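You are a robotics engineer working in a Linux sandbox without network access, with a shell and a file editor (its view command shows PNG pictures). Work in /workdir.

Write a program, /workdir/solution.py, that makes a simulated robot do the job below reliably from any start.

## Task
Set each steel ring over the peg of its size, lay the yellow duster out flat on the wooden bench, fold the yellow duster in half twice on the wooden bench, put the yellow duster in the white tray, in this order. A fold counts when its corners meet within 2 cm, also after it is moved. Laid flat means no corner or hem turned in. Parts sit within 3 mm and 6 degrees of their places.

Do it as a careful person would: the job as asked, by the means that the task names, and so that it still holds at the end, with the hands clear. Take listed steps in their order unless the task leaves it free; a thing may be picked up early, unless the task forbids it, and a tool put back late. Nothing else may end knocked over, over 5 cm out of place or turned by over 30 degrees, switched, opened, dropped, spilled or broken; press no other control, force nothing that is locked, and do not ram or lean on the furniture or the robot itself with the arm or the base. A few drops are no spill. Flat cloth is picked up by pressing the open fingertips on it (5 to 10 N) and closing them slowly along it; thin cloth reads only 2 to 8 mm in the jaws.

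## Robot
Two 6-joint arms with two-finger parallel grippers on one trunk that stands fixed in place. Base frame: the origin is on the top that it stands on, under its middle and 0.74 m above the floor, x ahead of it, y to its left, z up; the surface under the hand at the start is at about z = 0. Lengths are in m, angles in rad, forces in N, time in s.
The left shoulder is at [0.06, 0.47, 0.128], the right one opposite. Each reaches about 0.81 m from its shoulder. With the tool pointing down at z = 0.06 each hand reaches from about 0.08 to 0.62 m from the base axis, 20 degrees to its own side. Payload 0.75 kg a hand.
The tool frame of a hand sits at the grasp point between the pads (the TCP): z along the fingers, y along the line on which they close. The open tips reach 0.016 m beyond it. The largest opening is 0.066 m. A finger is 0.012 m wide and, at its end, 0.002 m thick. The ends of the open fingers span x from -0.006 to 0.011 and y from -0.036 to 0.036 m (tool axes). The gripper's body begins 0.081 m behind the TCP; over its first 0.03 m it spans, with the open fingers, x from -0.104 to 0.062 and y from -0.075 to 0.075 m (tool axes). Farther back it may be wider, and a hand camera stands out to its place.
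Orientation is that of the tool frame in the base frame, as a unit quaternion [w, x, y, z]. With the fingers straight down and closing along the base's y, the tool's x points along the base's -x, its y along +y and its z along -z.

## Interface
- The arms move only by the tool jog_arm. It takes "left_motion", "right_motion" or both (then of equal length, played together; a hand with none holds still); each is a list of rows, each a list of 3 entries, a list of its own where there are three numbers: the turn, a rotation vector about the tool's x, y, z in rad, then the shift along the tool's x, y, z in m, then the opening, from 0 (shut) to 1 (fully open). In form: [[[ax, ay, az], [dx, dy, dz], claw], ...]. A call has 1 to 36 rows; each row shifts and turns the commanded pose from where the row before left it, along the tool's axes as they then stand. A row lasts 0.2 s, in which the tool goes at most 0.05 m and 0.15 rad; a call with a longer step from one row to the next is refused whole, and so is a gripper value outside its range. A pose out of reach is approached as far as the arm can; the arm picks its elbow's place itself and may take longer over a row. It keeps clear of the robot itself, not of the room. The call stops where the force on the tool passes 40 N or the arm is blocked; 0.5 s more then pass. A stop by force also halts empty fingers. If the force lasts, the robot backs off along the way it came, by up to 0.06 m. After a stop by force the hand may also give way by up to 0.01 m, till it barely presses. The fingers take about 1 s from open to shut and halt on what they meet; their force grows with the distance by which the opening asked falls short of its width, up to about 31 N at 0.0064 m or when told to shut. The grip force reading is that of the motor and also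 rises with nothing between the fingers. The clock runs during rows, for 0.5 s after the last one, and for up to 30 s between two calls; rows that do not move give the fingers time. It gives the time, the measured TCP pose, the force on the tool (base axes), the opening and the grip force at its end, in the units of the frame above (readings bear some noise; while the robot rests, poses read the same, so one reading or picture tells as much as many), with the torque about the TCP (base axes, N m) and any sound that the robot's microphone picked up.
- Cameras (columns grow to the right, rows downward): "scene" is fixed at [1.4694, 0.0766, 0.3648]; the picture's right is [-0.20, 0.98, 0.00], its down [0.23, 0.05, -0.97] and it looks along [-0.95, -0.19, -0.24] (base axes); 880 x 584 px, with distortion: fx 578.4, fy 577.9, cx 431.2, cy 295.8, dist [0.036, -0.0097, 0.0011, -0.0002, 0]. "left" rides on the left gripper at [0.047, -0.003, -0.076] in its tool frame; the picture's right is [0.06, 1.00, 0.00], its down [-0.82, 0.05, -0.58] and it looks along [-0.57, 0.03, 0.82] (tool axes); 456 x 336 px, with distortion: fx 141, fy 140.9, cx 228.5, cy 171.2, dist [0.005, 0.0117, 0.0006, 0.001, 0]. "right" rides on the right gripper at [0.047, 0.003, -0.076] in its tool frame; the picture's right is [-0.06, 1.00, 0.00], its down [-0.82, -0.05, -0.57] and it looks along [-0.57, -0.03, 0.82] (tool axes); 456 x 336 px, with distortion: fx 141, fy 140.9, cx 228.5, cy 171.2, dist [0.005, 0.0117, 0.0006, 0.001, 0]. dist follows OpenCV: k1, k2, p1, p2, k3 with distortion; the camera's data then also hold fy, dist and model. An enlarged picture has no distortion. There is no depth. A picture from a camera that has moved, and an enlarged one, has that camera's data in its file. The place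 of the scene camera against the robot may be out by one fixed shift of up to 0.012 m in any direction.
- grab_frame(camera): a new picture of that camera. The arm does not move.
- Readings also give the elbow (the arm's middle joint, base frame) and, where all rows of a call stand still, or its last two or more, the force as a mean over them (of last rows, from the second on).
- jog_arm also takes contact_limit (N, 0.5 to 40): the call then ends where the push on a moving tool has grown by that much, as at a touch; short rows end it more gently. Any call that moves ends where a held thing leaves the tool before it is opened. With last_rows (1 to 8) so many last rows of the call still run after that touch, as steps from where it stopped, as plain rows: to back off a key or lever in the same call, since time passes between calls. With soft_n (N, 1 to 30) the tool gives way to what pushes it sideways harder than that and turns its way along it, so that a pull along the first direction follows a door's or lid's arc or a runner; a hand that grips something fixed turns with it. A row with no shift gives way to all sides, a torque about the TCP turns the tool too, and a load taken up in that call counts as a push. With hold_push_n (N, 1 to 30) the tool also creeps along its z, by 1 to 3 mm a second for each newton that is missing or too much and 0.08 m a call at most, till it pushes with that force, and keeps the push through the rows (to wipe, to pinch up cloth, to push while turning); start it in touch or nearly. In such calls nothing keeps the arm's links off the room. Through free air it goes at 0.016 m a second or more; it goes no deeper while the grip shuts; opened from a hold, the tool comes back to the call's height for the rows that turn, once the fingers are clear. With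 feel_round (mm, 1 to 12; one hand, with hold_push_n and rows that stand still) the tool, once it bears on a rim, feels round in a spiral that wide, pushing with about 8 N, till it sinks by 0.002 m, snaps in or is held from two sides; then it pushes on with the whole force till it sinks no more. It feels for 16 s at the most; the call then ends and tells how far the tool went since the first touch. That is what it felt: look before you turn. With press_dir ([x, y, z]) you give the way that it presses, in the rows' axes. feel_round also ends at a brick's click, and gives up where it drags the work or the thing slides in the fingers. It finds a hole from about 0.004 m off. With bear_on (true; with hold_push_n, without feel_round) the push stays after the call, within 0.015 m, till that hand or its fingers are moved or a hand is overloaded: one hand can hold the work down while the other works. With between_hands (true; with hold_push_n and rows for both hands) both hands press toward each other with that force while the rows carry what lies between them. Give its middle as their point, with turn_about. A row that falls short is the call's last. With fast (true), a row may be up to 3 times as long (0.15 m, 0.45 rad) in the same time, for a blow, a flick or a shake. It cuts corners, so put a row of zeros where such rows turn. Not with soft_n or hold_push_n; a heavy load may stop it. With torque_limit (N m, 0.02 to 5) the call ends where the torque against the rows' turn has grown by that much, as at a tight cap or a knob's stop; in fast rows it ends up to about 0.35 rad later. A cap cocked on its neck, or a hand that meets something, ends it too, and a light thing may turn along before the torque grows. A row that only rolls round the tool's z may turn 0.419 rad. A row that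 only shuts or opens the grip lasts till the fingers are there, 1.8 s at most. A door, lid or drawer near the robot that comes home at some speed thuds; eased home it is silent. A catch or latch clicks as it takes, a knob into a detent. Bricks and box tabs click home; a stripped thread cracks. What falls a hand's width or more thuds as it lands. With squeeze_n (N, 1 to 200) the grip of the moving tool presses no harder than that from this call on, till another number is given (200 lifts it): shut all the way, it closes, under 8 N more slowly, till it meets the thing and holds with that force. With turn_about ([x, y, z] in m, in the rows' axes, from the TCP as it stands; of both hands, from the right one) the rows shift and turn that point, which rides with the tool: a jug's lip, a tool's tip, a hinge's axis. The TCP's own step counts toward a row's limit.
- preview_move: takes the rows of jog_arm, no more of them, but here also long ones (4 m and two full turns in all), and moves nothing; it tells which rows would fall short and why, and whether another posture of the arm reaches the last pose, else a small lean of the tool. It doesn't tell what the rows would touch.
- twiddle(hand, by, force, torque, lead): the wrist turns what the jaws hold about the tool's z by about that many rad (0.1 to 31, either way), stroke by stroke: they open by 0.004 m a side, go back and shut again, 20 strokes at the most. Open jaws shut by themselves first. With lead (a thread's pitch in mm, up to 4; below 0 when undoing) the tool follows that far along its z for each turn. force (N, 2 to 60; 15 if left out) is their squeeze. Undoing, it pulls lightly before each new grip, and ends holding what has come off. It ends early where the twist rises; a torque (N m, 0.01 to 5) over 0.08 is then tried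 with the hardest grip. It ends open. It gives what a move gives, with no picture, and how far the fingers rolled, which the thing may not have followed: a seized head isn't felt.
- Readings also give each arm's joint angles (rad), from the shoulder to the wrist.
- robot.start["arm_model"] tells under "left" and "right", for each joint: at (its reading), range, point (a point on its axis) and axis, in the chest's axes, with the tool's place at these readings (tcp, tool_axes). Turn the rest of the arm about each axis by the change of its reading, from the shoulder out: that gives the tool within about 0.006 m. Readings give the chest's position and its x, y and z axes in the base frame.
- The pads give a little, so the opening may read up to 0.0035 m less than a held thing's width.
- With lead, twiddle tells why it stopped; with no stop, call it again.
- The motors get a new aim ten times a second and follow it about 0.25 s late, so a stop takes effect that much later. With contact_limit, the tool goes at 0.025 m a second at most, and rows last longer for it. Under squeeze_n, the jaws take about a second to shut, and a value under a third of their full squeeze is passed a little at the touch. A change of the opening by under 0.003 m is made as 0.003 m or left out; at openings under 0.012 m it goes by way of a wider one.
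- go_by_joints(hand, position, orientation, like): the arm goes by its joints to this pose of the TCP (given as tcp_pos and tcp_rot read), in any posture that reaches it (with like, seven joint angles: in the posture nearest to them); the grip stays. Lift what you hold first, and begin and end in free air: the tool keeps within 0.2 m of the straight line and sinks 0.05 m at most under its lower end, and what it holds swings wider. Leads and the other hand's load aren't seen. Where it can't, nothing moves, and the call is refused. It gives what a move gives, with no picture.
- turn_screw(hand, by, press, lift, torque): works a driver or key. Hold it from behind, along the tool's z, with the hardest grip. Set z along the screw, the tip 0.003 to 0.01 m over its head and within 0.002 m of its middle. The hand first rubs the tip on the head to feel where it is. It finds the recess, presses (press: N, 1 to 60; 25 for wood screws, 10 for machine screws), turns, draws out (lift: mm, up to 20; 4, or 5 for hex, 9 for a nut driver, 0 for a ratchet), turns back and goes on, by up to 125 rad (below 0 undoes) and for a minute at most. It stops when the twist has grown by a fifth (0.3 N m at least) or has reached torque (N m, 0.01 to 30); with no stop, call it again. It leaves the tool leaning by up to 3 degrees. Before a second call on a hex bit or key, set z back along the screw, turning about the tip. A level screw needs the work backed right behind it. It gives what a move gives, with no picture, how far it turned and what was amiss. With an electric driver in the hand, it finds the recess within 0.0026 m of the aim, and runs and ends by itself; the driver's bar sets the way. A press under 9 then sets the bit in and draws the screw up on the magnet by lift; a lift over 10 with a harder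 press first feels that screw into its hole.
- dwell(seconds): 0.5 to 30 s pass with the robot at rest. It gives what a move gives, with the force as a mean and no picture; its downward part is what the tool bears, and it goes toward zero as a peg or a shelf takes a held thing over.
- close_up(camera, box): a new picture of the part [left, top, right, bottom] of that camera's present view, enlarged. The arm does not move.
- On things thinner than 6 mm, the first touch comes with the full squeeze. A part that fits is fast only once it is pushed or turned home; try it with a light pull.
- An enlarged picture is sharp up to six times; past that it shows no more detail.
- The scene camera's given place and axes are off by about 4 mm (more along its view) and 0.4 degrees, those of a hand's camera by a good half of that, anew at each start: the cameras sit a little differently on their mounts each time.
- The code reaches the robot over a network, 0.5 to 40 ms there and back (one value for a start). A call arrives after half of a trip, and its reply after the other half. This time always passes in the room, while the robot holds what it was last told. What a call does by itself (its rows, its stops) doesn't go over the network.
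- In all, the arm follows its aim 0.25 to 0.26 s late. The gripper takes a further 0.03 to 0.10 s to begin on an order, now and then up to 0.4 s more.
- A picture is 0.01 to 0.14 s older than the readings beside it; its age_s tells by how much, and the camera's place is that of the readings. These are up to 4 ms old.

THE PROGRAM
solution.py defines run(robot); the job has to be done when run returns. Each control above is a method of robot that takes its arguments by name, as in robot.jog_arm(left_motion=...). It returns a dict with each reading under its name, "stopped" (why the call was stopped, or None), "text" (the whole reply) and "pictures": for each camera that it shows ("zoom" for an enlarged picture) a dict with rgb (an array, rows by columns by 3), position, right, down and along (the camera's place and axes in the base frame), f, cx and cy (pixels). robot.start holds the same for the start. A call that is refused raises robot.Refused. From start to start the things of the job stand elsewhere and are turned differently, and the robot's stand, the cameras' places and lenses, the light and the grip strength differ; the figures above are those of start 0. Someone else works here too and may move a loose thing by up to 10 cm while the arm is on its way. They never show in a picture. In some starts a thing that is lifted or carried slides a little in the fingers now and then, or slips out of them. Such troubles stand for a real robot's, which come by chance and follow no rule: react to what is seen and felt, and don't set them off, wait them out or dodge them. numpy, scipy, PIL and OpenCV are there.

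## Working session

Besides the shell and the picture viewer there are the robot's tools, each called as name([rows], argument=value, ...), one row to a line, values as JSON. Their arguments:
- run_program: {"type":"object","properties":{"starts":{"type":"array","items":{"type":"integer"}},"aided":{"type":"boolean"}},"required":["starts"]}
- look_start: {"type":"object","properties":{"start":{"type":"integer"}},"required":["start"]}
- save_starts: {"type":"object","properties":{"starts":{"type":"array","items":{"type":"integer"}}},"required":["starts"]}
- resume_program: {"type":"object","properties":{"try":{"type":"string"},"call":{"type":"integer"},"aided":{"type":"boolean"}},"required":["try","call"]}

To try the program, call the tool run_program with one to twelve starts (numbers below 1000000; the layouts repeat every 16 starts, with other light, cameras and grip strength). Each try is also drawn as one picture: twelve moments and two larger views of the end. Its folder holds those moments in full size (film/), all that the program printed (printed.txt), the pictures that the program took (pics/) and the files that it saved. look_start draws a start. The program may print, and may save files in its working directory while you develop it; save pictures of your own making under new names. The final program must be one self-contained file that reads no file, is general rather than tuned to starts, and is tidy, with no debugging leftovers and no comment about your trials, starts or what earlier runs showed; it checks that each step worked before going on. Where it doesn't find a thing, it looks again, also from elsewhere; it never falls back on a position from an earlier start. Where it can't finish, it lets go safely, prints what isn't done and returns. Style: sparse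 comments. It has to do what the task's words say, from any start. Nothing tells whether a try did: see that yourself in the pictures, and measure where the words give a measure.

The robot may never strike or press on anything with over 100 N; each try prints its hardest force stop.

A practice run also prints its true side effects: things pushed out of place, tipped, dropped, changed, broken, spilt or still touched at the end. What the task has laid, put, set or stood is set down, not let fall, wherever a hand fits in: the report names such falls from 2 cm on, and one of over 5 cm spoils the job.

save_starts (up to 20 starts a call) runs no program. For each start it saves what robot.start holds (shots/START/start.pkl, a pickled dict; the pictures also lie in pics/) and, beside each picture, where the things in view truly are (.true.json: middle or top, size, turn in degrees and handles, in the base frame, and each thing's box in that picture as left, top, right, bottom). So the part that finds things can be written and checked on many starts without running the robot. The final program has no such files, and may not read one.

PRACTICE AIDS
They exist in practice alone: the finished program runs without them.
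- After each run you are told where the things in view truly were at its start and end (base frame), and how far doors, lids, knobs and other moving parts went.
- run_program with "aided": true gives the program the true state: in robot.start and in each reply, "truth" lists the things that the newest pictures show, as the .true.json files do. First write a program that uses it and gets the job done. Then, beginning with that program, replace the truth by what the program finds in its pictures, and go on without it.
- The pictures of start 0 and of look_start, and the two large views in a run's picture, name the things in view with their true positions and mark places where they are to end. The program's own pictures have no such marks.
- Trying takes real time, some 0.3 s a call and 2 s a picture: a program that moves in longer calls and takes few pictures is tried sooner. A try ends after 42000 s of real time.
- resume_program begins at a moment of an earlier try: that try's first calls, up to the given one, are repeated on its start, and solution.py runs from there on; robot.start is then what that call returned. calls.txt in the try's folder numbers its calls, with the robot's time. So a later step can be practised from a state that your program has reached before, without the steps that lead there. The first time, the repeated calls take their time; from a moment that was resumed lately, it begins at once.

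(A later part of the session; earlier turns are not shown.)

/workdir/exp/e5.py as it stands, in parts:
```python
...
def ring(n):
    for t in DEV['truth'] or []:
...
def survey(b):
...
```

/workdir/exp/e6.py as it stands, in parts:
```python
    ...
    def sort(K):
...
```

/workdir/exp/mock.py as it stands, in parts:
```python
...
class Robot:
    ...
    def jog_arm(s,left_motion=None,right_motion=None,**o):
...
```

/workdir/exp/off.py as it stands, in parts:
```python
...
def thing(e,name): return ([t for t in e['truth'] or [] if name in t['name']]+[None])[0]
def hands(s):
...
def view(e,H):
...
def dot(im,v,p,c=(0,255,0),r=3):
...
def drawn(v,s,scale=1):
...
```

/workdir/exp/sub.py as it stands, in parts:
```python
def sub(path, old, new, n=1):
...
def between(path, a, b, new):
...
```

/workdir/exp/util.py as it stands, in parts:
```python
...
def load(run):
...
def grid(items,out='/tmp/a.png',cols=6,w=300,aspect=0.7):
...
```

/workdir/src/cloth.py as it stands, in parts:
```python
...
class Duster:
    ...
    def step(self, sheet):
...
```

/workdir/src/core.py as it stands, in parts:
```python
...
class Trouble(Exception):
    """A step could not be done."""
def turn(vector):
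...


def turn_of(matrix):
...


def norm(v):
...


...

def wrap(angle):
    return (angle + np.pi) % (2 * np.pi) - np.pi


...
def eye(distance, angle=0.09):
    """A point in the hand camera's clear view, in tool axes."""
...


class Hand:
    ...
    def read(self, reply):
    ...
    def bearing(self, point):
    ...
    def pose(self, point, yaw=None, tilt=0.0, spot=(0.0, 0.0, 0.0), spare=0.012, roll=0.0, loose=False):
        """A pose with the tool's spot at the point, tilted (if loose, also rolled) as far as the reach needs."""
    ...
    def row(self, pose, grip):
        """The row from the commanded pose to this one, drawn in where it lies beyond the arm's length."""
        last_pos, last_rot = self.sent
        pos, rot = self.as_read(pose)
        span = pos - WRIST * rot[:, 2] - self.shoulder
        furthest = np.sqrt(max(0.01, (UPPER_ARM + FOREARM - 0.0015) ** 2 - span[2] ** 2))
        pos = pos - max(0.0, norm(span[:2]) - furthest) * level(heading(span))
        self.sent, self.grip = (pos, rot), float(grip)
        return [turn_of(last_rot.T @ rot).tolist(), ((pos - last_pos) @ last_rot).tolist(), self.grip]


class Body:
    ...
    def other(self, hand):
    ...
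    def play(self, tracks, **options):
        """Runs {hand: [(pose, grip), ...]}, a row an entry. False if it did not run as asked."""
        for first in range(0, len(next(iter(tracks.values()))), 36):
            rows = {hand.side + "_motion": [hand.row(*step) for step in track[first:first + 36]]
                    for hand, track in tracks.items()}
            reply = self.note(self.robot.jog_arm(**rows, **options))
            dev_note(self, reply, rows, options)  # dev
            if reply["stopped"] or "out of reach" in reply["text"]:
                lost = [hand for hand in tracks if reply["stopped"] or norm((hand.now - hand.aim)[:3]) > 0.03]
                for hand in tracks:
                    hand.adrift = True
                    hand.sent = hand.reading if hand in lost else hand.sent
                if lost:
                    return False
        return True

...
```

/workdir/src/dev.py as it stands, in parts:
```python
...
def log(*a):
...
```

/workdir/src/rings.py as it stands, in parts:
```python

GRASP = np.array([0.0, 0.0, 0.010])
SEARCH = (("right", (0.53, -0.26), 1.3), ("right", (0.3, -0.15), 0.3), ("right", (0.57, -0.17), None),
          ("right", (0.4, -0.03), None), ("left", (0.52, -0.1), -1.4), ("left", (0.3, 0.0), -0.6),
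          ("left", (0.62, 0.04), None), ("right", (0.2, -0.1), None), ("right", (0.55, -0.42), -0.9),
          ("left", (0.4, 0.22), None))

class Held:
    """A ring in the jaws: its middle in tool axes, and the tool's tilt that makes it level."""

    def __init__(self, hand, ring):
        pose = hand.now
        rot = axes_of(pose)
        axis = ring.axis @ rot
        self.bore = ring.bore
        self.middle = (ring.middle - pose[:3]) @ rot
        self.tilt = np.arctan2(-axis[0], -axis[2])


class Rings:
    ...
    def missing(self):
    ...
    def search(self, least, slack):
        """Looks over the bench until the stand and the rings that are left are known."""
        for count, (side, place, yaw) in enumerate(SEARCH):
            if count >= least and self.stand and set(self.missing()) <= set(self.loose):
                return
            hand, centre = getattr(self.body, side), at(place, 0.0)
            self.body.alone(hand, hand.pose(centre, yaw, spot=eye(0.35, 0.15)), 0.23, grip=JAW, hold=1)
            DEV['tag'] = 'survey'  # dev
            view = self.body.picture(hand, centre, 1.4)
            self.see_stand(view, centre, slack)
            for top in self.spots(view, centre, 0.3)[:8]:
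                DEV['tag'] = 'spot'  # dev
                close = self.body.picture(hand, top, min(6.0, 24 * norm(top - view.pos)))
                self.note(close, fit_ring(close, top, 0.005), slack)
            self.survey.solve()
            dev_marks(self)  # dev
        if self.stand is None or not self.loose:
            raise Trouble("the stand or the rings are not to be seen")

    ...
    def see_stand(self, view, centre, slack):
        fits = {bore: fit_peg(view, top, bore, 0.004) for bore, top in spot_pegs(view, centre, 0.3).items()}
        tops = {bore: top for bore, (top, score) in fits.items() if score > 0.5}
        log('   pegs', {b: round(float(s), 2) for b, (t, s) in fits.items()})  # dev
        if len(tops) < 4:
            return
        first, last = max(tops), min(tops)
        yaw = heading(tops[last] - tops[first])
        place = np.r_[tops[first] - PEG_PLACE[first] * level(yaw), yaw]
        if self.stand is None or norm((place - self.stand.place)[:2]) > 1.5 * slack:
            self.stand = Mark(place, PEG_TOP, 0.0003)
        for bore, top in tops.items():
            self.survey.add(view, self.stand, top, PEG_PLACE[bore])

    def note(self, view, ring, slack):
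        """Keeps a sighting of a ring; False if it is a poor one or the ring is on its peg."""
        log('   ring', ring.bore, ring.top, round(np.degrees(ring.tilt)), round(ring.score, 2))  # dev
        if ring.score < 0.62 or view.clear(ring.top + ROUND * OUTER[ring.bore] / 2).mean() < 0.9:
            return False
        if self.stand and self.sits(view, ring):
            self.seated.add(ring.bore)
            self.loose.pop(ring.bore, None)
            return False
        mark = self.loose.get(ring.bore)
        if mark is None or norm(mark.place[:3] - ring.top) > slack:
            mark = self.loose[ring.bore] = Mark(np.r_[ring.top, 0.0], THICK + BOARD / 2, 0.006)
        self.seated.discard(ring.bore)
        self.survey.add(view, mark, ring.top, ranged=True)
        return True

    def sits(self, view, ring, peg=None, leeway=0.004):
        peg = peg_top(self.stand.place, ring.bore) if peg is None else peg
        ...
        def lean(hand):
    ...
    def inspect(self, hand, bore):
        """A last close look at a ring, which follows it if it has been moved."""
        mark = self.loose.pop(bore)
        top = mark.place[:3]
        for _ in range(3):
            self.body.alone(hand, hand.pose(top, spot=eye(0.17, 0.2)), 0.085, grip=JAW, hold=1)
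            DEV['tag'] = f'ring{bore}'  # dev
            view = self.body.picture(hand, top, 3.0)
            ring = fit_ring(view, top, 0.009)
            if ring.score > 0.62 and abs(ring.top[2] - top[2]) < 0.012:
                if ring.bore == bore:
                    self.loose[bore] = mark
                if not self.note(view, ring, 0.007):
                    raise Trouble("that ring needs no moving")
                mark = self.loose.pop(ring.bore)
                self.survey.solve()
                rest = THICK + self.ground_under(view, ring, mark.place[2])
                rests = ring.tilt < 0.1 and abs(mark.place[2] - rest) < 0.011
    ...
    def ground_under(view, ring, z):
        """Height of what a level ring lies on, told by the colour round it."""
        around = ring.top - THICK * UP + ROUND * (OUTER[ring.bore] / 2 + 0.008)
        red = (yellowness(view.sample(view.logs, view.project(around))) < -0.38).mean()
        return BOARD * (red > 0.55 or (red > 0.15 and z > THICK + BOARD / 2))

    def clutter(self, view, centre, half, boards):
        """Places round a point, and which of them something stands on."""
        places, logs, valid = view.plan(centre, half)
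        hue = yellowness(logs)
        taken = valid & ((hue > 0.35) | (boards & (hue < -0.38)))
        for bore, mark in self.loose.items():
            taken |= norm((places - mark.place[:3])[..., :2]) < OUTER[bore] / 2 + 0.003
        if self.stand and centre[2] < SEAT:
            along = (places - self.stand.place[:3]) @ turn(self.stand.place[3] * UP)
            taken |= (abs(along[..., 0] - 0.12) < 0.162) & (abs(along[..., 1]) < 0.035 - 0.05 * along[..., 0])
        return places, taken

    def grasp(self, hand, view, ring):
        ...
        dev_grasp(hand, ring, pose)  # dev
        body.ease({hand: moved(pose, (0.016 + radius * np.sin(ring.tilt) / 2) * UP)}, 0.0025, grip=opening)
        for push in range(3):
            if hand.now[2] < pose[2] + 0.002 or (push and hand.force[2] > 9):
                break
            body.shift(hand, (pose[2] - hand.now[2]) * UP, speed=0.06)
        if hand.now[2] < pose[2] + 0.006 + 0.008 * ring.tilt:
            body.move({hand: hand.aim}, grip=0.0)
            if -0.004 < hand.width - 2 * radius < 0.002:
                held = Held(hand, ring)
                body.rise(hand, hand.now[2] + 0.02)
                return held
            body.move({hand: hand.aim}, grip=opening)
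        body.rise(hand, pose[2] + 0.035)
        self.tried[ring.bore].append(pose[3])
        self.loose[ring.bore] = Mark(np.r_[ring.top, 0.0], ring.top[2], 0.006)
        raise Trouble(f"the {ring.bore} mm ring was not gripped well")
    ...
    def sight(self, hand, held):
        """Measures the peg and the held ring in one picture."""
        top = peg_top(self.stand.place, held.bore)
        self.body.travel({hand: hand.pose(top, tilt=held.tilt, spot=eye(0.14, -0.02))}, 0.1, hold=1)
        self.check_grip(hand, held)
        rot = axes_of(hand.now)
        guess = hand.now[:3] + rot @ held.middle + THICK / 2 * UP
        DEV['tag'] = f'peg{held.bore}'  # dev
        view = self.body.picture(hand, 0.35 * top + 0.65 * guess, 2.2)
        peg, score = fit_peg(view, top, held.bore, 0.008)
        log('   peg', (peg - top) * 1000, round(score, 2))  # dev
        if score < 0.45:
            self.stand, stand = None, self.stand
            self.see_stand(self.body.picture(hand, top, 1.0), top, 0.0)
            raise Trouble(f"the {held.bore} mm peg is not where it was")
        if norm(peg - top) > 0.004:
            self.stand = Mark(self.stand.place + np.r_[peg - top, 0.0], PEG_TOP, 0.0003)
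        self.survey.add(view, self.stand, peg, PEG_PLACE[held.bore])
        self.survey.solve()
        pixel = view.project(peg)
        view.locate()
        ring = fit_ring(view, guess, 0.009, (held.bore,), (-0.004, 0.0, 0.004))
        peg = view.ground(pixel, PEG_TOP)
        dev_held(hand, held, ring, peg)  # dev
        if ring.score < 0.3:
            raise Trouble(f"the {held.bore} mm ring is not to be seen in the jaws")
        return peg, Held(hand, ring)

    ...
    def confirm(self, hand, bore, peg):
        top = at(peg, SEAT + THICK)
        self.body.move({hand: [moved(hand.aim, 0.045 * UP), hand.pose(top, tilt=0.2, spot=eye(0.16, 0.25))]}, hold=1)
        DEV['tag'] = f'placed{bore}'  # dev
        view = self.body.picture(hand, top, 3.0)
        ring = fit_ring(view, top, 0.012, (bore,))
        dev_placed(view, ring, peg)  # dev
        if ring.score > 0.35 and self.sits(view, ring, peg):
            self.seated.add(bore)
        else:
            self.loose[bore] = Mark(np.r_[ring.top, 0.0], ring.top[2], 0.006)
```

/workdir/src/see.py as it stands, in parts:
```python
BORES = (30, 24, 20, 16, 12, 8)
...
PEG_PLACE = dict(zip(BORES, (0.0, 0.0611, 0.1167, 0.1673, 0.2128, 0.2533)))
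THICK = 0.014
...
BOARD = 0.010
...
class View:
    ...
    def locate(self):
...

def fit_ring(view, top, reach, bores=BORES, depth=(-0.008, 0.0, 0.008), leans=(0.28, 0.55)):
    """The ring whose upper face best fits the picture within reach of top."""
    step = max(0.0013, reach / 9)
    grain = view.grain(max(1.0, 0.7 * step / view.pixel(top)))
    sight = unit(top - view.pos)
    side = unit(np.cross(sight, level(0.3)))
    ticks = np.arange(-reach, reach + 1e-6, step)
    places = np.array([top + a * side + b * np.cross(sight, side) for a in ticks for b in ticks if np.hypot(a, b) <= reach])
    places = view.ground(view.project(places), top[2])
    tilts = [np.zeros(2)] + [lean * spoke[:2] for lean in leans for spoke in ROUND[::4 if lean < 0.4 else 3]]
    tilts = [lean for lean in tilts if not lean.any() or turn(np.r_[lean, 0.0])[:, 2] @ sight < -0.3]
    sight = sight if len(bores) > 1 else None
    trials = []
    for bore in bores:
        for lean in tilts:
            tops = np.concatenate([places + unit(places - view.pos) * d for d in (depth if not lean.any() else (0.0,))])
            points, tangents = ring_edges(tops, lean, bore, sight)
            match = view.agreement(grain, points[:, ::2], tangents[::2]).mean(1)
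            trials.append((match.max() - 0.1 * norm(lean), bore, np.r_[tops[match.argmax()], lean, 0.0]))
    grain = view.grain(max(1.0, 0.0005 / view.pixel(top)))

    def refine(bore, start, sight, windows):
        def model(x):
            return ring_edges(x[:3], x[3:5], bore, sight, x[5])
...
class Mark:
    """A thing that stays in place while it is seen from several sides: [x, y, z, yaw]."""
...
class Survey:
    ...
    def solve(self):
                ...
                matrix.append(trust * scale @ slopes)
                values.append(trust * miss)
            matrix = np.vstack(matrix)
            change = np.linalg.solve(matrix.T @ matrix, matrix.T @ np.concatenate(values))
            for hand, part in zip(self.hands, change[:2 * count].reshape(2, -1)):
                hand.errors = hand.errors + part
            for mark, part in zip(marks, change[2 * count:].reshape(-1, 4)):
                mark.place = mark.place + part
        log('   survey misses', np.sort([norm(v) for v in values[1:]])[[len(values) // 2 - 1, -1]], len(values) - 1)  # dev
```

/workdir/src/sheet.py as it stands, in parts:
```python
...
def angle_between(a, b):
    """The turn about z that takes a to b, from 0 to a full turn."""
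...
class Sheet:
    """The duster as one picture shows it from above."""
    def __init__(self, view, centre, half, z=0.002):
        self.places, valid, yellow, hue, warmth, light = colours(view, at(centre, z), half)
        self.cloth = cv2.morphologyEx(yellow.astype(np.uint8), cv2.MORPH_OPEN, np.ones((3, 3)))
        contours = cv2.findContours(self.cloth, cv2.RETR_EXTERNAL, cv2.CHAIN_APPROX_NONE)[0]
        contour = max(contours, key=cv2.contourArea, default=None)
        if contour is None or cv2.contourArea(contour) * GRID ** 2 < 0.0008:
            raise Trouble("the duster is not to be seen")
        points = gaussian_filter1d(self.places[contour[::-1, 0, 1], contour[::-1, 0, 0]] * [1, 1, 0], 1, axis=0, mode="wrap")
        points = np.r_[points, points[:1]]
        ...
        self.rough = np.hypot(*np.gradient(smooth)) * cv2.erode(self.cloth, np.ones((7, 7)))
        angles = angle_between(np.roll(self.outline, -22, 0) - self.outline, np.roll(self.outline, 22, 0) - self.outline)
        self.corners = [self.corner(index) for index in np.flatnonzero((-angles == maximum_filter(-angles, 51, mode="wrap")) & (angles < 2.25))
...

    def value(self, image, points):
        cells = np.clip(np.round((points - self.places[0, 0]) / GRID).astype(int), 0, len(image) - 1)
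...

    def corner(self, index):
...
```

```bash
cd /workdir; cat exp/off.py exp/util.py exp/sub.py exp/mock.py; ls runs | sed 's/_start.*//' | sort | uniq -c
```

```text
"""offline helpers: exec(open('/workdir/exp/off.py').read())"""
import sys,time,os,pickle,json; sys.path.insert(0,'/workdir/exp')
from util import *
def log(*a): pass
exec(open('/workdir/src/core.py').read()+open('/workdir/src/see.py').read()+open('/workdir/src/sheet.py').read())
NM={'eight':8,'twelve':12,'sixteen':16,'twenty':20,'twenty-four':24,'thirty':30}
def truth(e): return {NM[t['name'].split()[0]]:t for t in e['truth'] or [] if 'setting ring' in t['name']}
def thing(e,name): return ([t for t in e['truth'] or [] if name in t['name']]+[None])[0]
def hands(s):
    st=pickle.load(open(f'/workdir/shots/{s%16}/start.pkl','rb')); return {k:Hand(k,st) for k in ('left','right')}
def view(e,H):
    h=H[e['cam']]; h.read(e['read'])
    if 'errors' in e: h.errors=e['errors']
    return View(pic(e),h)
def dot(im,v,p,c=(0,255,0),r=3):
    for u in v.project(np.atleast_2d(p)): cv2.circle(im,(int(u[0]),int(u[1])),r,c,-1)
def drawn(v,s,scale=1):
    im=cv2.resize(v.rgb,None,fx=scale,fy=scale)
    cv2.polylines(im,[(v.project(s.outline)*scale).astype(np.int32)],True,(255,0,255),1)
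    for c in s.corners:
        u=(v.project(c.tip)*scale).astype(int); w=(v.project(c.tip+c.inward*.02)*scale).astype(int); cv2.line(im,tuple(map(int,u)),tuple(map(int,w)),(0,0,255),2); cv2.putText(im,f'{c.flaw:.1f}',tuple(map(int,u)),0,.6,(0,0,0),2)
    return im
def middle_of(v): return v.ground(np.array(v.rgb.shape[1::-1])/2.,0.)
np.set_printoptions(precision=4,suppress=True,linewidth=200)
import pickle, cv2, numpy as np, sys, glob, os
from PIL import Image, ImageDraw
def load(run):
    if not run.startswith('/'): run='/workdir/runs/'+run
    L=[]
    with open(run+'/log.pkl','rb') as f:
        while True:
            try: e=pickle.load(f)
            except Exception: break
            L.append(e)
    return L
def pic(e):
    return dict(e['pic'],rgb=cv2.imdecode(np.frombuffer(e['png'],np.uint8),1))
def grid(items,out='/tmp/a.png',cols=6,w=300,aspect=0.7):
    if os.path.exists(out): os.remove(out)
    h=int(w*aspect); m=Image.new('RGB',(w*cols,h*((len(items)+cols-1)//cols)))
    for k,it in enumerate(items):
        if it is None: continue
        rgb,t=it; i=Image.fromarray(rgb); s=min(w/i.width,h/i.height); i=i.resize((int(i.width*s),int(i.height*s)),Image.LANCZOS); ImageDraw.Draw(i).text((3,3),t,fill=(0,255,0)); m.paste(i,(k%cols*w,k//cols*h))
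    m.save(out)
if __name__=='__main__':
    # util.py cols w tagregex runs...
    import re
    cols,w,rx=int(sys.argv[1]),int(sys.argv[2]),sys.argv[3]; items=[]
    for r in sys.argv[4:]:
        r=os.path.basename(r.rstrip('/'))
        row=[(pic(e)['rgb'],f"{r.split('start')[-1]}:{e['n']} {e['tag']}") for e in load(r) if re.search(rx,e['tag']+'#'+str(e['n'])+'#'+e['cam'])]
        items+=row+([None]*(-len(row)%cols) if len(row)>cols//2 else [])
    grid(items,cols=cols,w=w)
def sub(path, old, new, n=1):
    s=open(path).read(); assert s.count(old)==n,(path,old,s.count(old)); open(path,'w').write(s.replace(old,new))
def between(path, a, b, new):
    s=open(path).read(); i=s.index(a); j=s.index(b,i) if b else len(s); open(path,'w').write(s[:i]+new+s[j:])
C,S,H,R,K,D=[f'/workdir/src/{n}.py' for n in ('core','see','sheet','rings','cloth','dev')]
"""Kinematic stand-in with a crude renderer for smoke tests: python3 exp/mock.py START"""
import sys, os, pickle, json, numpy as np, importlib.util, cv2
from scipy.spatial.transform import Rotation as Rot
class Refused(Exception): pass
NM={'eight':8,'twelve':12,'sixteen':16,'twenty':20,'twenty-four':24,'thirty':30}
OD=dict(zip((30,24,20,16,12,8),(.0534,.0473,.0423,.0373,.0322,.0272))); PP=dict(zip((30,24,20,16,12,8),(0,.0611,.1167,.1673,.2128,.2533)))
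class Robot:
    Refused=Refused
    def __init__(s,n):
        s.start=pickle.load(open(f'/workdir/shots/{n%16}/start.pkl','rb')); T={}
        for c in ('scene','left','right'):
            d=json.load(open(f'/workdir/shots/{n%16}/pics/000_{c}.true.json'))
            for t in (d if isinstance(d,list) else d.get('things',d)): T[t['name']]=t
        T.setdefault('ring stand',dict(name='ring stand',centre=[.53,-.3,.02]))
        s.start['truth']=list(T.values()); s.t=0; s.calls=0; s.pics=0; s.T=T
        s.rings={NM[t['name'].split()[0]]:t for t in T.values() if 'setting ring' in t['name']}; s.sy=[t for t in T.values() if 'ring stand' in t['name']][0]['centre'][1]
        s.p={h:np.array(s.start[h+'_tcp_pos']) for h in('left','right')}; s.R={}; s.w={h:.066 for h in s.p}; s.held={}; s.m={}
        for h in s.p:
            w,x,y,z=s.start[h+'_tcp_rot']; R=s.R[h]=Rot.from_quat([x,y,z,w]).as_matrix(); c=s.start['pictures'][h]
            s.m[h]=((c['position']-s.p[h])@R,R.T@np.c_[c['right'],c['down'],c['along']])
        s.cloth=np.array([t for t in T.values() if 'yellow duster' in t['name']][0]['own_corners'])
        s.state=0; s.was={h:False for h in s.p}; s.tray=np.array(T.get('duster tray',dict(centre=[.595,s.sy+.65]))['centre'][:2])
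        c=s.cloth.mean(0); s.cloth=c+np.array([[-.09,.04,0],[0,-.08,0],[.07,0,0],[.02,.09,0]])
    def cloth_step(s):
        shut={h:s.w[h]<.005 and h not in s.held for h in s.p}; L,R=[s.p[h]+.016*s.R[h][:,2] for h in s.p]; y=s.sy+.385; a=.1445; st=s.state
        opened=s.was['left'] and not shut['left']; s.was=shut; P=None
        if st==0 and shut['left'] and L[1]>.38 and L[2]<.08: P=[L[:2],L[:2]+[-.06,-.3],L[:2]+[0,-.37],L[:2]+[.07,-.3]]
        elif st==1 and opened: P=[R[:2]-[0,.02],[.37,y+.01],L[:2]]
        elif st==2 and opened: P=[[.15,y-.1],[.36,y-a],[.36,y+a],[.18,y+.1]]
        elif st==3 and opened: P=[[.15,y-a],[.439,y-a],[.439,y+a],[.15,y+a]]
        elif st==4 and opened: P=[[.15,y-a],[.295,y-a],[.295,y+a],[.15,y+a]]
        elif st==5 and opened: P=[[.15,y],[.295,y],[.295,y+a],[.15,y+a]]
        elif st==6 and opened: P=s.tray+np.array([[-1,-1],[1,-1],[1,1],[-1,1]])*.072
        if P is not None: s.state+=1; s.cloth=np.c_[np.array(P),np.zeros(len(P))]
    def reply(s,**k):
        s.cloth_step()
        r={a:b for a,b in s.start.items() if a!='pictures'}; r.update(time=s.t,stopped=None,text='',pictures={})
        for h in s.p:
            q=Rot.from_matrix(s.R[h]).as_quat(); r[h+'_tcp_pos']=s.p[h].tolist(); r[h+'_tcp_rot']=[q[3],*q[:3]]; r[h+'_width']=max(s.w[h],OD[s.held[h][0]]-.001 if h in s.held else .002)
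            r[h+'_force']=[0,0,12. if s.p[h][2]<.0175 and not s.held else 0]
        r.update(k); s.calls+=1; return r
    def jog_arm(s,left_motion=None,right_motion=None,**o):
        if left_motion and right_motion: assert len(left_motion)==len(right_motion)
        k=3 if o.get('fast') else 1; json.dumps([left_motion,right_motion,o])
        for h,m in (('left',left_motion),('right',right_motion)):
            if not m: continue
            assert 1<=len(m)<=36; n=len(m)
            for a,d,g in m:
                assert np.linalg.norm(d)<=.05*k and 0<=g<=1 and np.linalg.norm(a)<=.15*k,(a,d,g)
                s.p[h]=s.p[h]+s.R[h]@d; s.R[h]=s.R[h]@Rot.from_rotvec(a).as_matrix(); s.w[h]=g*.066
                w=s.p[h]-.2*s.R[h][:,2]-[.06,.47 if h=='left' else -.47,.128]
                if np.linalg.norm(w)>.607: print('FAR',h,s.p[h].round(3),np.linalg.norm(w).round(3),round(s.t,1))
                if h in s.held:
                    b,l=s.held[h]; c=s.p[h]+s.R[h]@l
                    if s.w[h]>OD[b]: del s.held[h]; c[2]=.0333 if c[2]>.025 else .007
                    s.rings[b]['centre']=c.tolist()
                else:
                    for b,t in s.rings.items():
                        l=(t['centre']-s.p[h])@s.R[h]
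                        if s.w[h]<OD[b] and np.linalg.norm(l-[0,0,.01])<.012: s.held[h]=(b,l)
        s.t+=n*.2+.5; return s.reply()
    def go_by_joints(s,**k): json.dumps(k); return s.reply()
    def dwell(s,seconds): s.t+=seconds; return s.reply()
    def close_up(s,camera,box):
        c=s.start['pictures'][camera]; H,W=c['rgb'].shape[:2]; assert 0<=box[0]<box[2]<=W and 0<=box[1]<box[3]<=H,box
        s.pics+=1
        if camera=='scene': return dict(pictures={'zoom':c},text='',stopped=None,truth=s.reply()['truth'])
        k=W/(box[2]-box[0]); f=c['f']*k; m=(np.array([c['cx'],c['cy']])-box[:2])*k; pos=s.p[camera]+s.R[camera]@s.m[camera][0]; R=s.R[camera]@s.m[camera][1]
        im=np.zeros((H,W,3),np.uint8); im[:]=(180,135,95); a=np.linspace(0,6.283,48); C=np.c_[np.cos(a),np.sin(a),0*a]
        def poly(P,col,hull=False):
            q=(np.array(P)-pos)@R
            if q[:,2].min()<.02:
                q=np.array([p for a,b in zip(q,np.roll(q,-1,0)) for p in ([a] if a[2]>=.02 else [])+([a+(b-a)*(.02-a[2])/(b[2]-a[2])] if (a[2]-.02)*(b[2]-.02)<0 else [])])
                if len(q)<3: return
            u=((f*q[:,:2]/q[:,2:]+m)*16).astype(np.int32); cv2.fillPoly(im,[cv2.convexHull(u) if hull else u],col,cv2.LINE_AA,4)
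        for x in np.arange(.365,.69,.033): poly([[x,s.sy-.035,.01],[x+.034,s.sy-.035,.01],[x+.034,s.sy+.195,.01],[x,s.sy+.195,.01]],(130,75,78)); poly([[x,s.sy-.03,.026],[x+.034,s.sy-.03,.026],[x+.034,s.sy+.03,.026],[x,s.sy+.03,.026]],(200,140,85))
        for q in np.ndindex(4,4): poly(np.c_[s.tray-.11+(np.array([[0,0],[1,0],[1,1],[0,1]])+q)*.055,[.022]*4],(230,228,225))
        poly(s.cloth*[1,1,0],(215,185,50),True)
        for b in OD: p=np.array([.41+PP[b],s.sy,0]); r=b/2000-.0005; poly(np.r_[p+C*r+[0,0,.0263],p+C*r+[0,0,.0415]],(70,70,72),True)
        for b,t in sorted(s.rings.items(),key=lambda x:x[1]['centre'][2]):
            p=np.array(t['centre'])+[0,0,.007]; poly(p+C*(OD[b]/2-.0004),(225,225,228)); poly(p+C*(b/2000+.0004),(90,70,60))
        im=np.clip(im+np.random.normal(0,2,im.shape),0,255).astype(np.uint8)
        return dict(text='',stopped=None,truth=s.reply()['truth'],pictures={'zoom':dict(rgb=im,position=pos.tolist(),right=R[:,0],down=R[:,1],along=R[:,2],f=f,cx=m[0],cy=m[1])})
if __name__=='__main__':
    import time
    for n in map(int,sys.argv[1:]):
        d=f'/tmp/mock/000_start{n}'; os.system(f'rm -rf {d}'); os.makedirs(d); os.chdir(d); t0=time.time()
        sp=importlib.util.spec_from_file_location('sol','/workdir/solution.py'); m=importlib.util.module_from_spec(sp); sp.loader.exec_module(m)
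        r=Robot(n); getattr(m,'DEV',{})['once']=1; m.run(r); print(n,'time',round(r.t),'calls',r.calls,'pics',r.pics,'cpu',round(time.time()-t0),'rings',len(r.rings),'cloth state',r.state)
      1 002
      3 003
      2 004
      6 005
      5 006
     12 007
     12 008
      1 009
     12 010
      1 012
      1 013
      1 014
      1 015
     12 016
```

```bash
cd /workdir && cat exp/res.py exp/mockres.py; cat exp/r3.py | head -8; grep -nE "^(V|SHEET|DUSTER sheet|PINCH|DOWN|TROUBLE|DONE)" runs/016_start39/log.txt | cut -c1-230 | sed -n 14,44p; head -3 runs/016_start39/calls.txt; awk '$0 ~ /35[0-9]\.|36[0-9]\./' runs/016_start39/calls.txt | cut -c1-100 | head -12
```

```text
def records(path):
    out=[]
    with open(path,'rb') as f:
        while True:
            try: out.append(pickle.load(f))
            except Exception: return out
def resume_body(robot,run):
    """Body as it stood in that run at the time of robot.start."""
    now=robot.start; run=f'/workdir/runs/{run}_start{START}'
    robot.start=pickle.load(open(f'/workdir/shots/{START}/start.pkl','rb')); b=Body(robot); b.note(now); t=now['time']
    m=min(records(run+'/moves.pkl'),key=lambda m:abs(m['r']['time']-t)); P=records(run+'/log.pkl')
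    for h in b.hands:
        h.sent=m['sent'][h.side]; h.grip=0. if h.width<.012 else h.width/JAW if h.width<.064 else 1.
        h.errors=min((e for e in P if e['cam']==h.side),key=lambda e:abs(e['t']-t))['errors'].copy()
    for e in P:
        if e['t']<=t+.01: dev_merge(e)
    DEV['t']=t; dev_note(b,now); DEV['n']=0
    for l in open(run+'/log.txt'):
        if l.startswith('OFF'): OFF[:]=[float(v) for v in l.split('[')[1].split(']')[0].split()]
    log('OFF',OFF)
    return b
"""python3 exp/mockres.py RUN START CALL: smoke test of a resumed program"""
import sys,os,pickle,importlib.util,numpy as np
sys.path.insert(0,'/workdir/exp'); import mock
from scipy.spatial.transform import Rotation as Rot
run,n,call=sys.argv[1],int(sys.argv[2]),int(sys.argv[3]); t=float(open(f'/workdir/runs/{run}_start{n}/calls.txt').read().split('\n')[call-1].split()[1])
d=f'/tmp/mock/000_start{n}'; os.system(f'rm -rf {d}'); os.makedirs(d); os.chdir(d)
sp=importlib.util.spec_from_file_location('sol','/workdir/solution.py'); m=importlib.util.module_from_spec(sp); sp.loader.exec_module(m)
M=min(m.records(f'/workdir/runs/{run}_start{n}/moves.pkl'),key=lambda x:abs(x['r']['time']-t)); r=mock.Robot(n); base=r.start; r.t=t
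for h in r.p: r.p[h],r.R[h]=M['sent'][h]
for x in r.rings.values(): x['centre']=[.5,-.3,.033]
class W:
    Refused=mock.Refused; start=dict(M['r'])
    def __getattr__(s,k): return getattr(r,k)
m.run(W()); print('sim s',round(r.t-t),'calls',r.calls,'pics',r.pics)
def run(robot):
    b=resume_body(robot,'010'); L,R=b.hands; Y={L:-.8,R:.8}; X_,Y_=np.eye(2); yc=.075
    C=look(b,side_corners(b,X_,Y_),Y,'look'); pinch(b,C,Y,tag='p'); relay(b,yc)
    N=look(b,side_corners(b,-X_,Y_),{L:-2.3,R:2.3},'near'); overview(b,'flat',[.3,yc])
    C=look(b,side_corners(b,X_,Y_),Y,'far'); pinch(b,C,Y,tag='f1')
    carry(b,N,{L:-1.57,R:1.57},{L:(.4,0),R:(.4,0)},.007,'f1')
    v=overview(b,'fold1',[.23,yc],.36); K=corners(); i=np.argsort(K[:,1]); rt,lf=K[i[:2]].mean(0)[:2],K[i[2:]].mean(0)[:2]; ey=unit(lf-rt); ex=rot2(ey,-np.pi/2)
    def tip(k,u):
478:DOWN fold1 right [ 0.  -4.5 -4. ] [-0.5 -5.3  1.9] w 1.2
485:SHEET t=306 folds 1 area 0.516 True box [150. 303.] sides [149. 306. 144. 294.] flaws [1.5, 2.4, 1.0, 1.4] all [(147, -65, 1.5), (295, -67, 2.4), (278, 237, 1.0), (134, 227, 1.4)]
486:DUSTER sheet open 0.5 top 0.014 own [[155, -59, 10], [163, -60, 1], [145, 229, 1], [142, 224, 3]] sides [ 12 290   6 283] diag [288 285]
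499:PINCH fold2 left 40 off [ 2.6 -1.   1.9] F 6.6 w 0.0 FAIL
513:PINCH fold2 left 45 off [1.9 0.4 0.4] F 10.6 w 3.4 OK
523:DOWN fold2 left [ 0.7 -0.2 -0.7] [-0.3 -1.   3. ] w 3.4
530:SHEET t=353 folds 2 area 0.264 True box [153. 153.] sides [154. 150. 142. 150.] flaws [2.1, 1.8, 1.5, 3.2] all [(139, 92, 2.1), (293, 100, 1.8), (280, 249, 1.5), (138, 242, 3.2)]
531:DUSTER sheet open 0.26 top 0.018 own [[145, 241, 2], [149, 232, 18], [146, 227, 1], [143, 222, 2]] sides [19 18  6 19] diag [14 20]
546:PINCH stow left 42 off [ 1.3 -0.7  2.4] F 12.2 w 1.9 OK
557:DOWN stow left [-3.5 -0.3 -0.1] [-1.8 -0.3 -3. ] w 1.9
565:SHEET t=390 folds 2 area 0.243 True box [155. 188.] sides [155. 172. 128. 188.] flaws [9.0, 1.7, 9.0, 2.5] all [(540, 298, 3.3), (702, 329, 1.7), (606, 418, 9.8), (555, 432, 6.2), (504, 409, 2.5)]
566:DUSTER sheet open 0.23 top 0.048 own [[521, 420, 9], [516, 415, 15], [552, 328, 10], [567, 348, 6]] sides [ 9 94 25 85] diag [97 85]
567:DONE True 389.9
568:V {'area': 0.95, 'side': 0.275, 'flaw': 4.0, 'share': 1.0, 'release': 'lean', 'run': 0.2, 'speed': 0.1, 'aside': 0.04, 'stow': 0.042}
571:SHEET t=392 folds 0 area 0.235 True box [204. 135.] sides [204. 135. 204. 135.] flaws [9.0, 9.0, 9.0, 9.0] all [(544, 298, 7.0), (705, 330, 2.3), (603, 416, 8.1), (508, 409, 6.5)]
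572:DUSTER sheet open 0.23 top 0.048 own [[521, 420, 9], [516, 415, 15], [552, 328, 10], [567, 348, 6]] sides [ 9 94 25 85] diag [97 85]
584:PINCH first left 33 off [1.  0.8 2.9] F 6.6 w 1.7 OK
609:PINCH trail right 33 off [-0.2  0.2  0.8] F 7.4 w 2.2 OK
634:PINCH apex left 33 off [-1.5  0.5 -1.2] F 8.7 w 1.4 OK
642:DOWN apex left [-0.1 -1.2  3.8] [ 1.2 -0.8  2.9] w 1.2
643:DOWN apex right [ 1.1 -4.2  2.1] [ 0.7 -6.8 -0.4] w 2.2
650:SHEET t=485 folds 0 area 0.666 True box [293. 266.] sides [293. 256. 286. 259.] flaws [9.0, 9.0, 2.7, 3.2] all [(152, -56, 6.0), (421, 149, 2.7), (141, 208, 3.2)]
651:DUSTER sheet open 0.64 top 0.026 own [[312, 54, 12], [429, 142, 9], [157, 213, 10], [159, 2, 1]] sides [146 281 211 162] diag [222 304]
663:PINCH first left 33 off [ 0.9  1.6 -0.3] F 15.7 w 1.9 OK
692:PINCH trail right 33 off [-0.8  0.8  2.2] F 7.8 w 1.7 OK
717:PINCH apex left 33 off [ 0.7  0.5 -1.6] F 10.4 w 2.4 OK
725:DOWN apex left [-0.2 -0.2  2.2] [-1.2 -1.2  2.3] w 2.4
726:DOWN apex right [ 1.6 -4.1  1.8] [1.5 0.2 3.1] w 1.9
733:SHEET t=570 folds 0 area 0.943 True box [290. 299.] sides [290. 293. 291. 299.] flaws [9.0, 9.0, 1.4, 9.0] all [(375, -69, 3.2), (435, 210, 1.4)]
734:DUSTER sheet open 0.9 top 0.029 own [[133, -41, 29], [160, 220, 8], [438, 215, 10], [384, -53, 21]] sides [263 278 274 251] diag [399 353]
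748:PINCH first left 33 off [-0.6  2.  -1.7] F 9.2 w 1.4 OK
1 3.4 s jog_arm
2 3.4 s close_up
3 3.9 s close_up
305 353.4 s jog_arm
306 353.4 s close_up
307 356.4 s jog_arm
308 356.5 s close_up
309 361.7 s jog_arm
310 361.8 s close_up
311 363.1 s jog_arm
312 363.9 s jog_arm
313 365.0 s jog_arm
314 367.7 s jog_arm
315 368.9 s jog_arm
```

```bash
cd /workdir && python3 - <<'E'
import re,glob,numpy as np
OUT=dict(zip((30,24,20,16,12,8),(53.4,47.3,42.3,37.3,32.2,27.2)))
D=[]
for f in sorted(glob.glob('runs/016_start*/log.txt')):
    L=open(f).read().split('\n'); b=None
    for i,l in enumerate(L):
        if l.startswith('GRASP'):
            b=int(l.split()[2]); tilt=re.search(r'tilt (\d+)',l).group(1)
            ws=[]
            for m in L[i+1:i+16]:
                if m.startswith(('GRASP','TROUBLE','  pic')): break
                w=re.findall(r' w ([\d.]+)',m)
                if w: ws.append(float(w[-1]))
            D.append((f.split('start')[1][:2],b,tilt,round(min(ws)-OUT[b],1)))
print(np.sort([d[3] for d in D]))
print([d for d in D if not -2.5<d[3]<0.5])
E
```

```text
[-53.4 -53.4 -37.3 -37.3 -27.2 -27.2 -27.2 -27.2 -27.2 -27.2 -27.2 -27.2
 -27.2 -27.2 -27.2 -27.2 -27.2  -3.   -2.9  -2.9  -2.9  -2.9  -2.8  -2.7
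  -2.7  -2.6  -2.5  -2.5  -2.5  -2.4  -2.3  -2.3  -2.3  -2.3  -2.2  -2.2
  -2.2  -2.2  -2.2  -2.1  -2.1  -2.   -2.   -2.   -2.   -1.9  -1.9  -1.8
  -1.8  -1.8  -1.6  -1.6  -1.6  -1.5  -1.5  -1.4  -1.3  -1.3  -1.3  -1.2
  -1.2  -1.2  -1.1  -1.   -1.   -0.9  -0.8  -0.8  -0.8  -0.7  -0.6  -0.6
  -0.6  -0.5  -0.5  -0.4  -0.4  -0.3  -0.3  -0.2  -0.2  -0.2  -0.1  -0.1
  -0.1   0.    0.    0.    0.    0.    0.    0.    0.1   0.1   0.1   0.2
   0.2   2.7  12.1  12.1  12.5  12.5  12.5  12.5  12.5  12.5  12.6  12.6
  12.6  17.8  17.8  17.8]
[('32', 16, '0', -2.6), ('32', 30, '0', 12.1), ('32', 30, '0', 12.5), ('32', 30, '0', 12.5), ('32', 30, '0', 12.5), ('32', 30, '0', 12.1), ('32', 30, '0', 12.5), ('32', 30, '0', 12.5), ('32', 30, '0', 12.5), ('34', 16, '0', -2.7), ('34', 20, '0', -2.9), ('34', 20, '0', -2.9), ('35', 24, '0', 17.8), ('35', 24, '0', 17.8), ('35', 24, '0', 17.8), ('36', 20, '0', -3.0), ('36', 16, '0', -2.5), ('36', 12, '0', -2.5), ('37', 8, '17', 2.7), ('37', 30, '0', 12.6), ('37', 30, '0', 12.6), ('37', 30, '0', 12.6), ('37', 8, '27', -27.2), ('37', 8, '0', -27.2), ('37', 8, '1', -27.2), ('37', 8, '1', -27.2), ('37', 8, '1', -27.2), ('37', 8, '1', -27.2), ('37', 8, '1', -27.2), ('37', 8, '1', -27.2), ('37', 8, '1', -27.2), ('37', 8, '1', -27.2), ('37', 8, '1', -27.2), ('37', 8, '1', -27.2), ('37', 8, '1', -27.2), ('39', 20, '0', -2.9), ('41', 16, '0', -2.8), ('41', 30, '0', -53.4), ('41', 30, '0', -53.4), ('42', 16, '0', -37.3), ('45', 16, '0', -2.5), ('45', 20, '19', -2.9), ('46', 16, '0', -37.3), ('46', 16, '0', -2.7)]
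```

```bash
cd /workdir && cat > /tmp/e.py <<'E'
exec(open('/workdir/exp/sub.py').read())
# core
sub(C,'''        self.sent, self.grip = (pos, rot), float(grip)
        return [turn_of(last_rot.T @ rot).tolist(), ((pos - last_pos) @ last_rot).tolist(), self.grip]
''','''        swing, step = limited(turn_of(last_rot.T @ rot), 0.149), limited((pos - last_pos) @ last_rot, 0.0495)
        self.sent, self.grip = (last_pos + last_rot @ step, last_rot @ turn(swing)), float(grip)
        return [swing.tolist(), step.tolist(), self.grip]
''')
sub(C,'''def wrap(angle):''','''def limited(v, length):
    return v * length / max(length, norm(v))


def wrap(angle):''')
sub(C,'''            reply = self.note(self.robot.jog_arm(**rows, **options))
''','''            try:
                reply = self.note(self.robot.jog_arm(**rows, **options))
            except self.robot.Refused as refusal:
                for hand in tracks:
                    hand.sent, hand.adrift = hand.reading, True
                raise Trouble(f"a move was refused: {refusal}") from None
''')
# rings
sub(R,'''          ("left", (0.62, 0.04), None), ("right", (0.2, -0.1), None),''','''          ("right", (0.69, -0.13), None), ("left", (0.6, 0.06), None), ("right", (0.2, -0.1), None),
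         ''')
sub(R,'''class Held:''','''def vantage(hand, point, distance, yaw=None):
    """A pose for looking down on the point; a far one is seen between the fingers, with the hand turned round."""
    if yaw is None and norm((point - hand.shoulder)[:2]) > 0.685:
        return hand.pose(point, hand.bearing(point) + 2.7, spot=eye(min(0.26, distance + 0.03), 0.9), loose=True)
    return hand.pose(point, yaw, spot=eye(distance, 0.23 - 0.23 * distance))


class Held:''')
sub(R,'hand.pose(centre, yaw, spot=eye(0.35, 0.15)), 0.23,','vantage(hand, centre, 0.35, yaw), 0.23,')
sub(R,'''            self.see_stand(view, centre, slack)
            for top in''','''            for top in''')
sub(R,'''                self.note(close, fit_ring(close, top, 0.005), slack)
            self.survey.solve()
''','''                self.note(close, fit_ring(close, top, 0.005, self.missing()), slack)
            self.survey.solve()
            view.locate()
            self.see_stand(view, centre, slack)
            self.survey.solve()
''')
sub(R,'''        if self.stand is None or norm((place - self.stand.place)[:2]) > 1.5 * slack:
            self.stand''','''        off = 0.0 if self.stand is None else norm((place - self.stand.place)[:2])
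        stretch = norm(tops[last] - tops[first]) / (PEG_PLACE[last] - PEG_PLACE[first])
        if len(tops) < 6 and (abs(stretch - 1) > 0.04 or 0.025 < off < 0.07):
            return
        if self.stand is None or off > 1.5 * slack:
            self.stand''')
sub(R,'''        if mark is None or norm(mark.place[:3] - ring.top) > slack:
            mark = self.loose[ring.bore] = Mark(np.r_[ring.top, 0.0], THICK + BOARD / 2, 0.006)
        self.seated.discard(ring.bore)
''','''        if mark is None or norm(mark.place[:3] - ring.top) > slack:
            rivals = [bore for bore, other in self.loose.items() if norm(other.place[:3] - ring.top) < 0.025]
            if (mark or rivals) and norm(ring.top - view.pos) > 0.42:
                return False
            self.loose = {bore: other for bore, other in self.loose.items() if bore not in rivals}
            mark = self.loose[ring.bore] = Mark(np.r_[ring.top, 0.0], THICK + BOARD / 2, 0.006)
''')
sub(R,'hand.pose(top, spot=eye(0.17, 0.2)), 0.085,','vantage(hand, top, 0.17), 0.085,')
sub(R,'ring = fit_ring(view, top, 0.009)\n','ring = fit_ring(view, top, 0.009, self.missing())\n')
sub(R,'< -0.38).mean()','< RED).mean()')
sub(R,'(hue < -0.38)','(hue < RED)')
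sub(R,'GRASP = np.array([0.0, 0.0, 0.010])\n','GRASP = np.array([0.0, 0.0, 0.010])\nRED = -0.22\n')
sub(R,'-0.004 < hand.width - 2 * radius < 0.002','-0.004 < hand.width - 2 * radius < 0.0013')
sub(S,'''    sight = sight if len(bores) > 1 else None
''','''    sight = None if known else sight
''')
sub(S,'def fit_ring(view, top, reach, bores=BORES, depth=(-0.008, 0.0, 0.008), leans=(0.28, 0.55)):','def fit_ring(view, top, reach, bores, depth=0.008, known=False):')
sub(S,'for lean in leans for spoke','for lean in (0.28, 0.55) for spoke')
sub(S,'for d in (depth if not lean.any() else (0.0,))])','for d in ((0.0,) if lean.any() else (-depth, 0.0, depth))])')
sub(R,'fit_ring(view, guess, 0.009, (held.bore,), (-0.004, 0.0, 0.004))','fit_ring(view, guess, 0.009, [held.bore], 0.004, known=True)')
sub(R,'fit_ring(view, top, 0.012, (bore,))','fit_ring(view, top, 0.012, [bore], known=True)')
E
python3 /tmp/e.py && grep -n "def solve" -A4 src/see.py | head -8; sed -n 1,12p src/rings.py
```

```text
269:    def solve(self):
270-        marks = list({id(sighting[3]): sighting[3] for sighting in self.sightings}.values())
271-        count = len(ARM_ERRORS)
272-        for sweep in range(4):
273-            weights = np.concatenate([1 / ARM_ERRORS] * 2 + [[1, 1, 1 / mark.leeway, 1] for mark in marks])


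GRASP = np.array([0.0, 0.0, 0.010])
RED = -0.22
SEARCH = (("right", (0.53, -0.26), 1.3), ("right", (0.3, -0.15), 0.3), ("right", (0.57, -0.17), None),
          ("right", (0.4, -0.03), None), ("left", (0.52, -0.1), -1.4), ("left", (0.3, 0.0), -0.6),
          ("right", (0.69, -0.13), None), ("left", (0.6, 0.06), None), ("right", (0.2, -0.1), None),
          ("right", (0.55, -0.42), -0.9),
          ("left", (0.4, 0.22), None))


def vantage(hand, point, distance, yaw=None):
```

```bash
cd /workdir && cat > /tmp/e.py <<'E'
exec(open('/workdir/exp/sub.py').read())
sub(S,"        log('   survey misses'","        if marks: log('   survey misses'")
sub(R,'''("right", (0.2, -0.1), None),
          ("right", (0.55, -0.42), -0.9),
          ("left", (0.4, 0.22), None))''','''("right", (0.2, -0.1), None),
          ("right", (0.55, -0.42), -0.9), ("left", (0.4, 0.22), None))''')
between(H,"        angles = angle_between(np.roll(self.outline, -22","    def value(self",'''        fine, coarse = (angle_between(*(np.roll(self.outline, way * span, 0) - self.outline for way in (-1, 1))) for span in (20, 40))
        sharp = -1.5 * fine - coarse
        found = (sharp == maximum_filter(sharp, 51, mode="wrap")) & ((fine < 2.25) | (coarse < 2.35))
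        self.corners = [self.corner(index) for index in np.flatnonzero(found & (self.value(self.hidden, self.outline) == 0))]

''')
E
python3 /tmp/e.py && cat > /tmp/t.py <<'E'
exec(open('/workdir/exp/off.py').read())
items=[]
for s in (32,33,34,35,36,37,38,39,41,42,45,46):
    H=hands(s)
    for e in load(f'016_start{s}'):
        if e['tag']=='apex' and e['cam']=='left':
            v=view(e,H); T=thing(e,'yellow duster'); lane=.085+(.1 if s%16==9 else 0)
            try: sh=Sheet(v,np.array([.3,lane,0]),.25)
            except Trouble: continue
            im=drawn(v,sh); dot(im,v,np.array(T['own_corners']),(0,0,255),4) if T else 0
            items.append((im,f"{s}:{e['n']}"))
print(len(items)); grid(items[:42],cols=7,w=270)
E
python3 /tmp/t.py
```

```text
52
```

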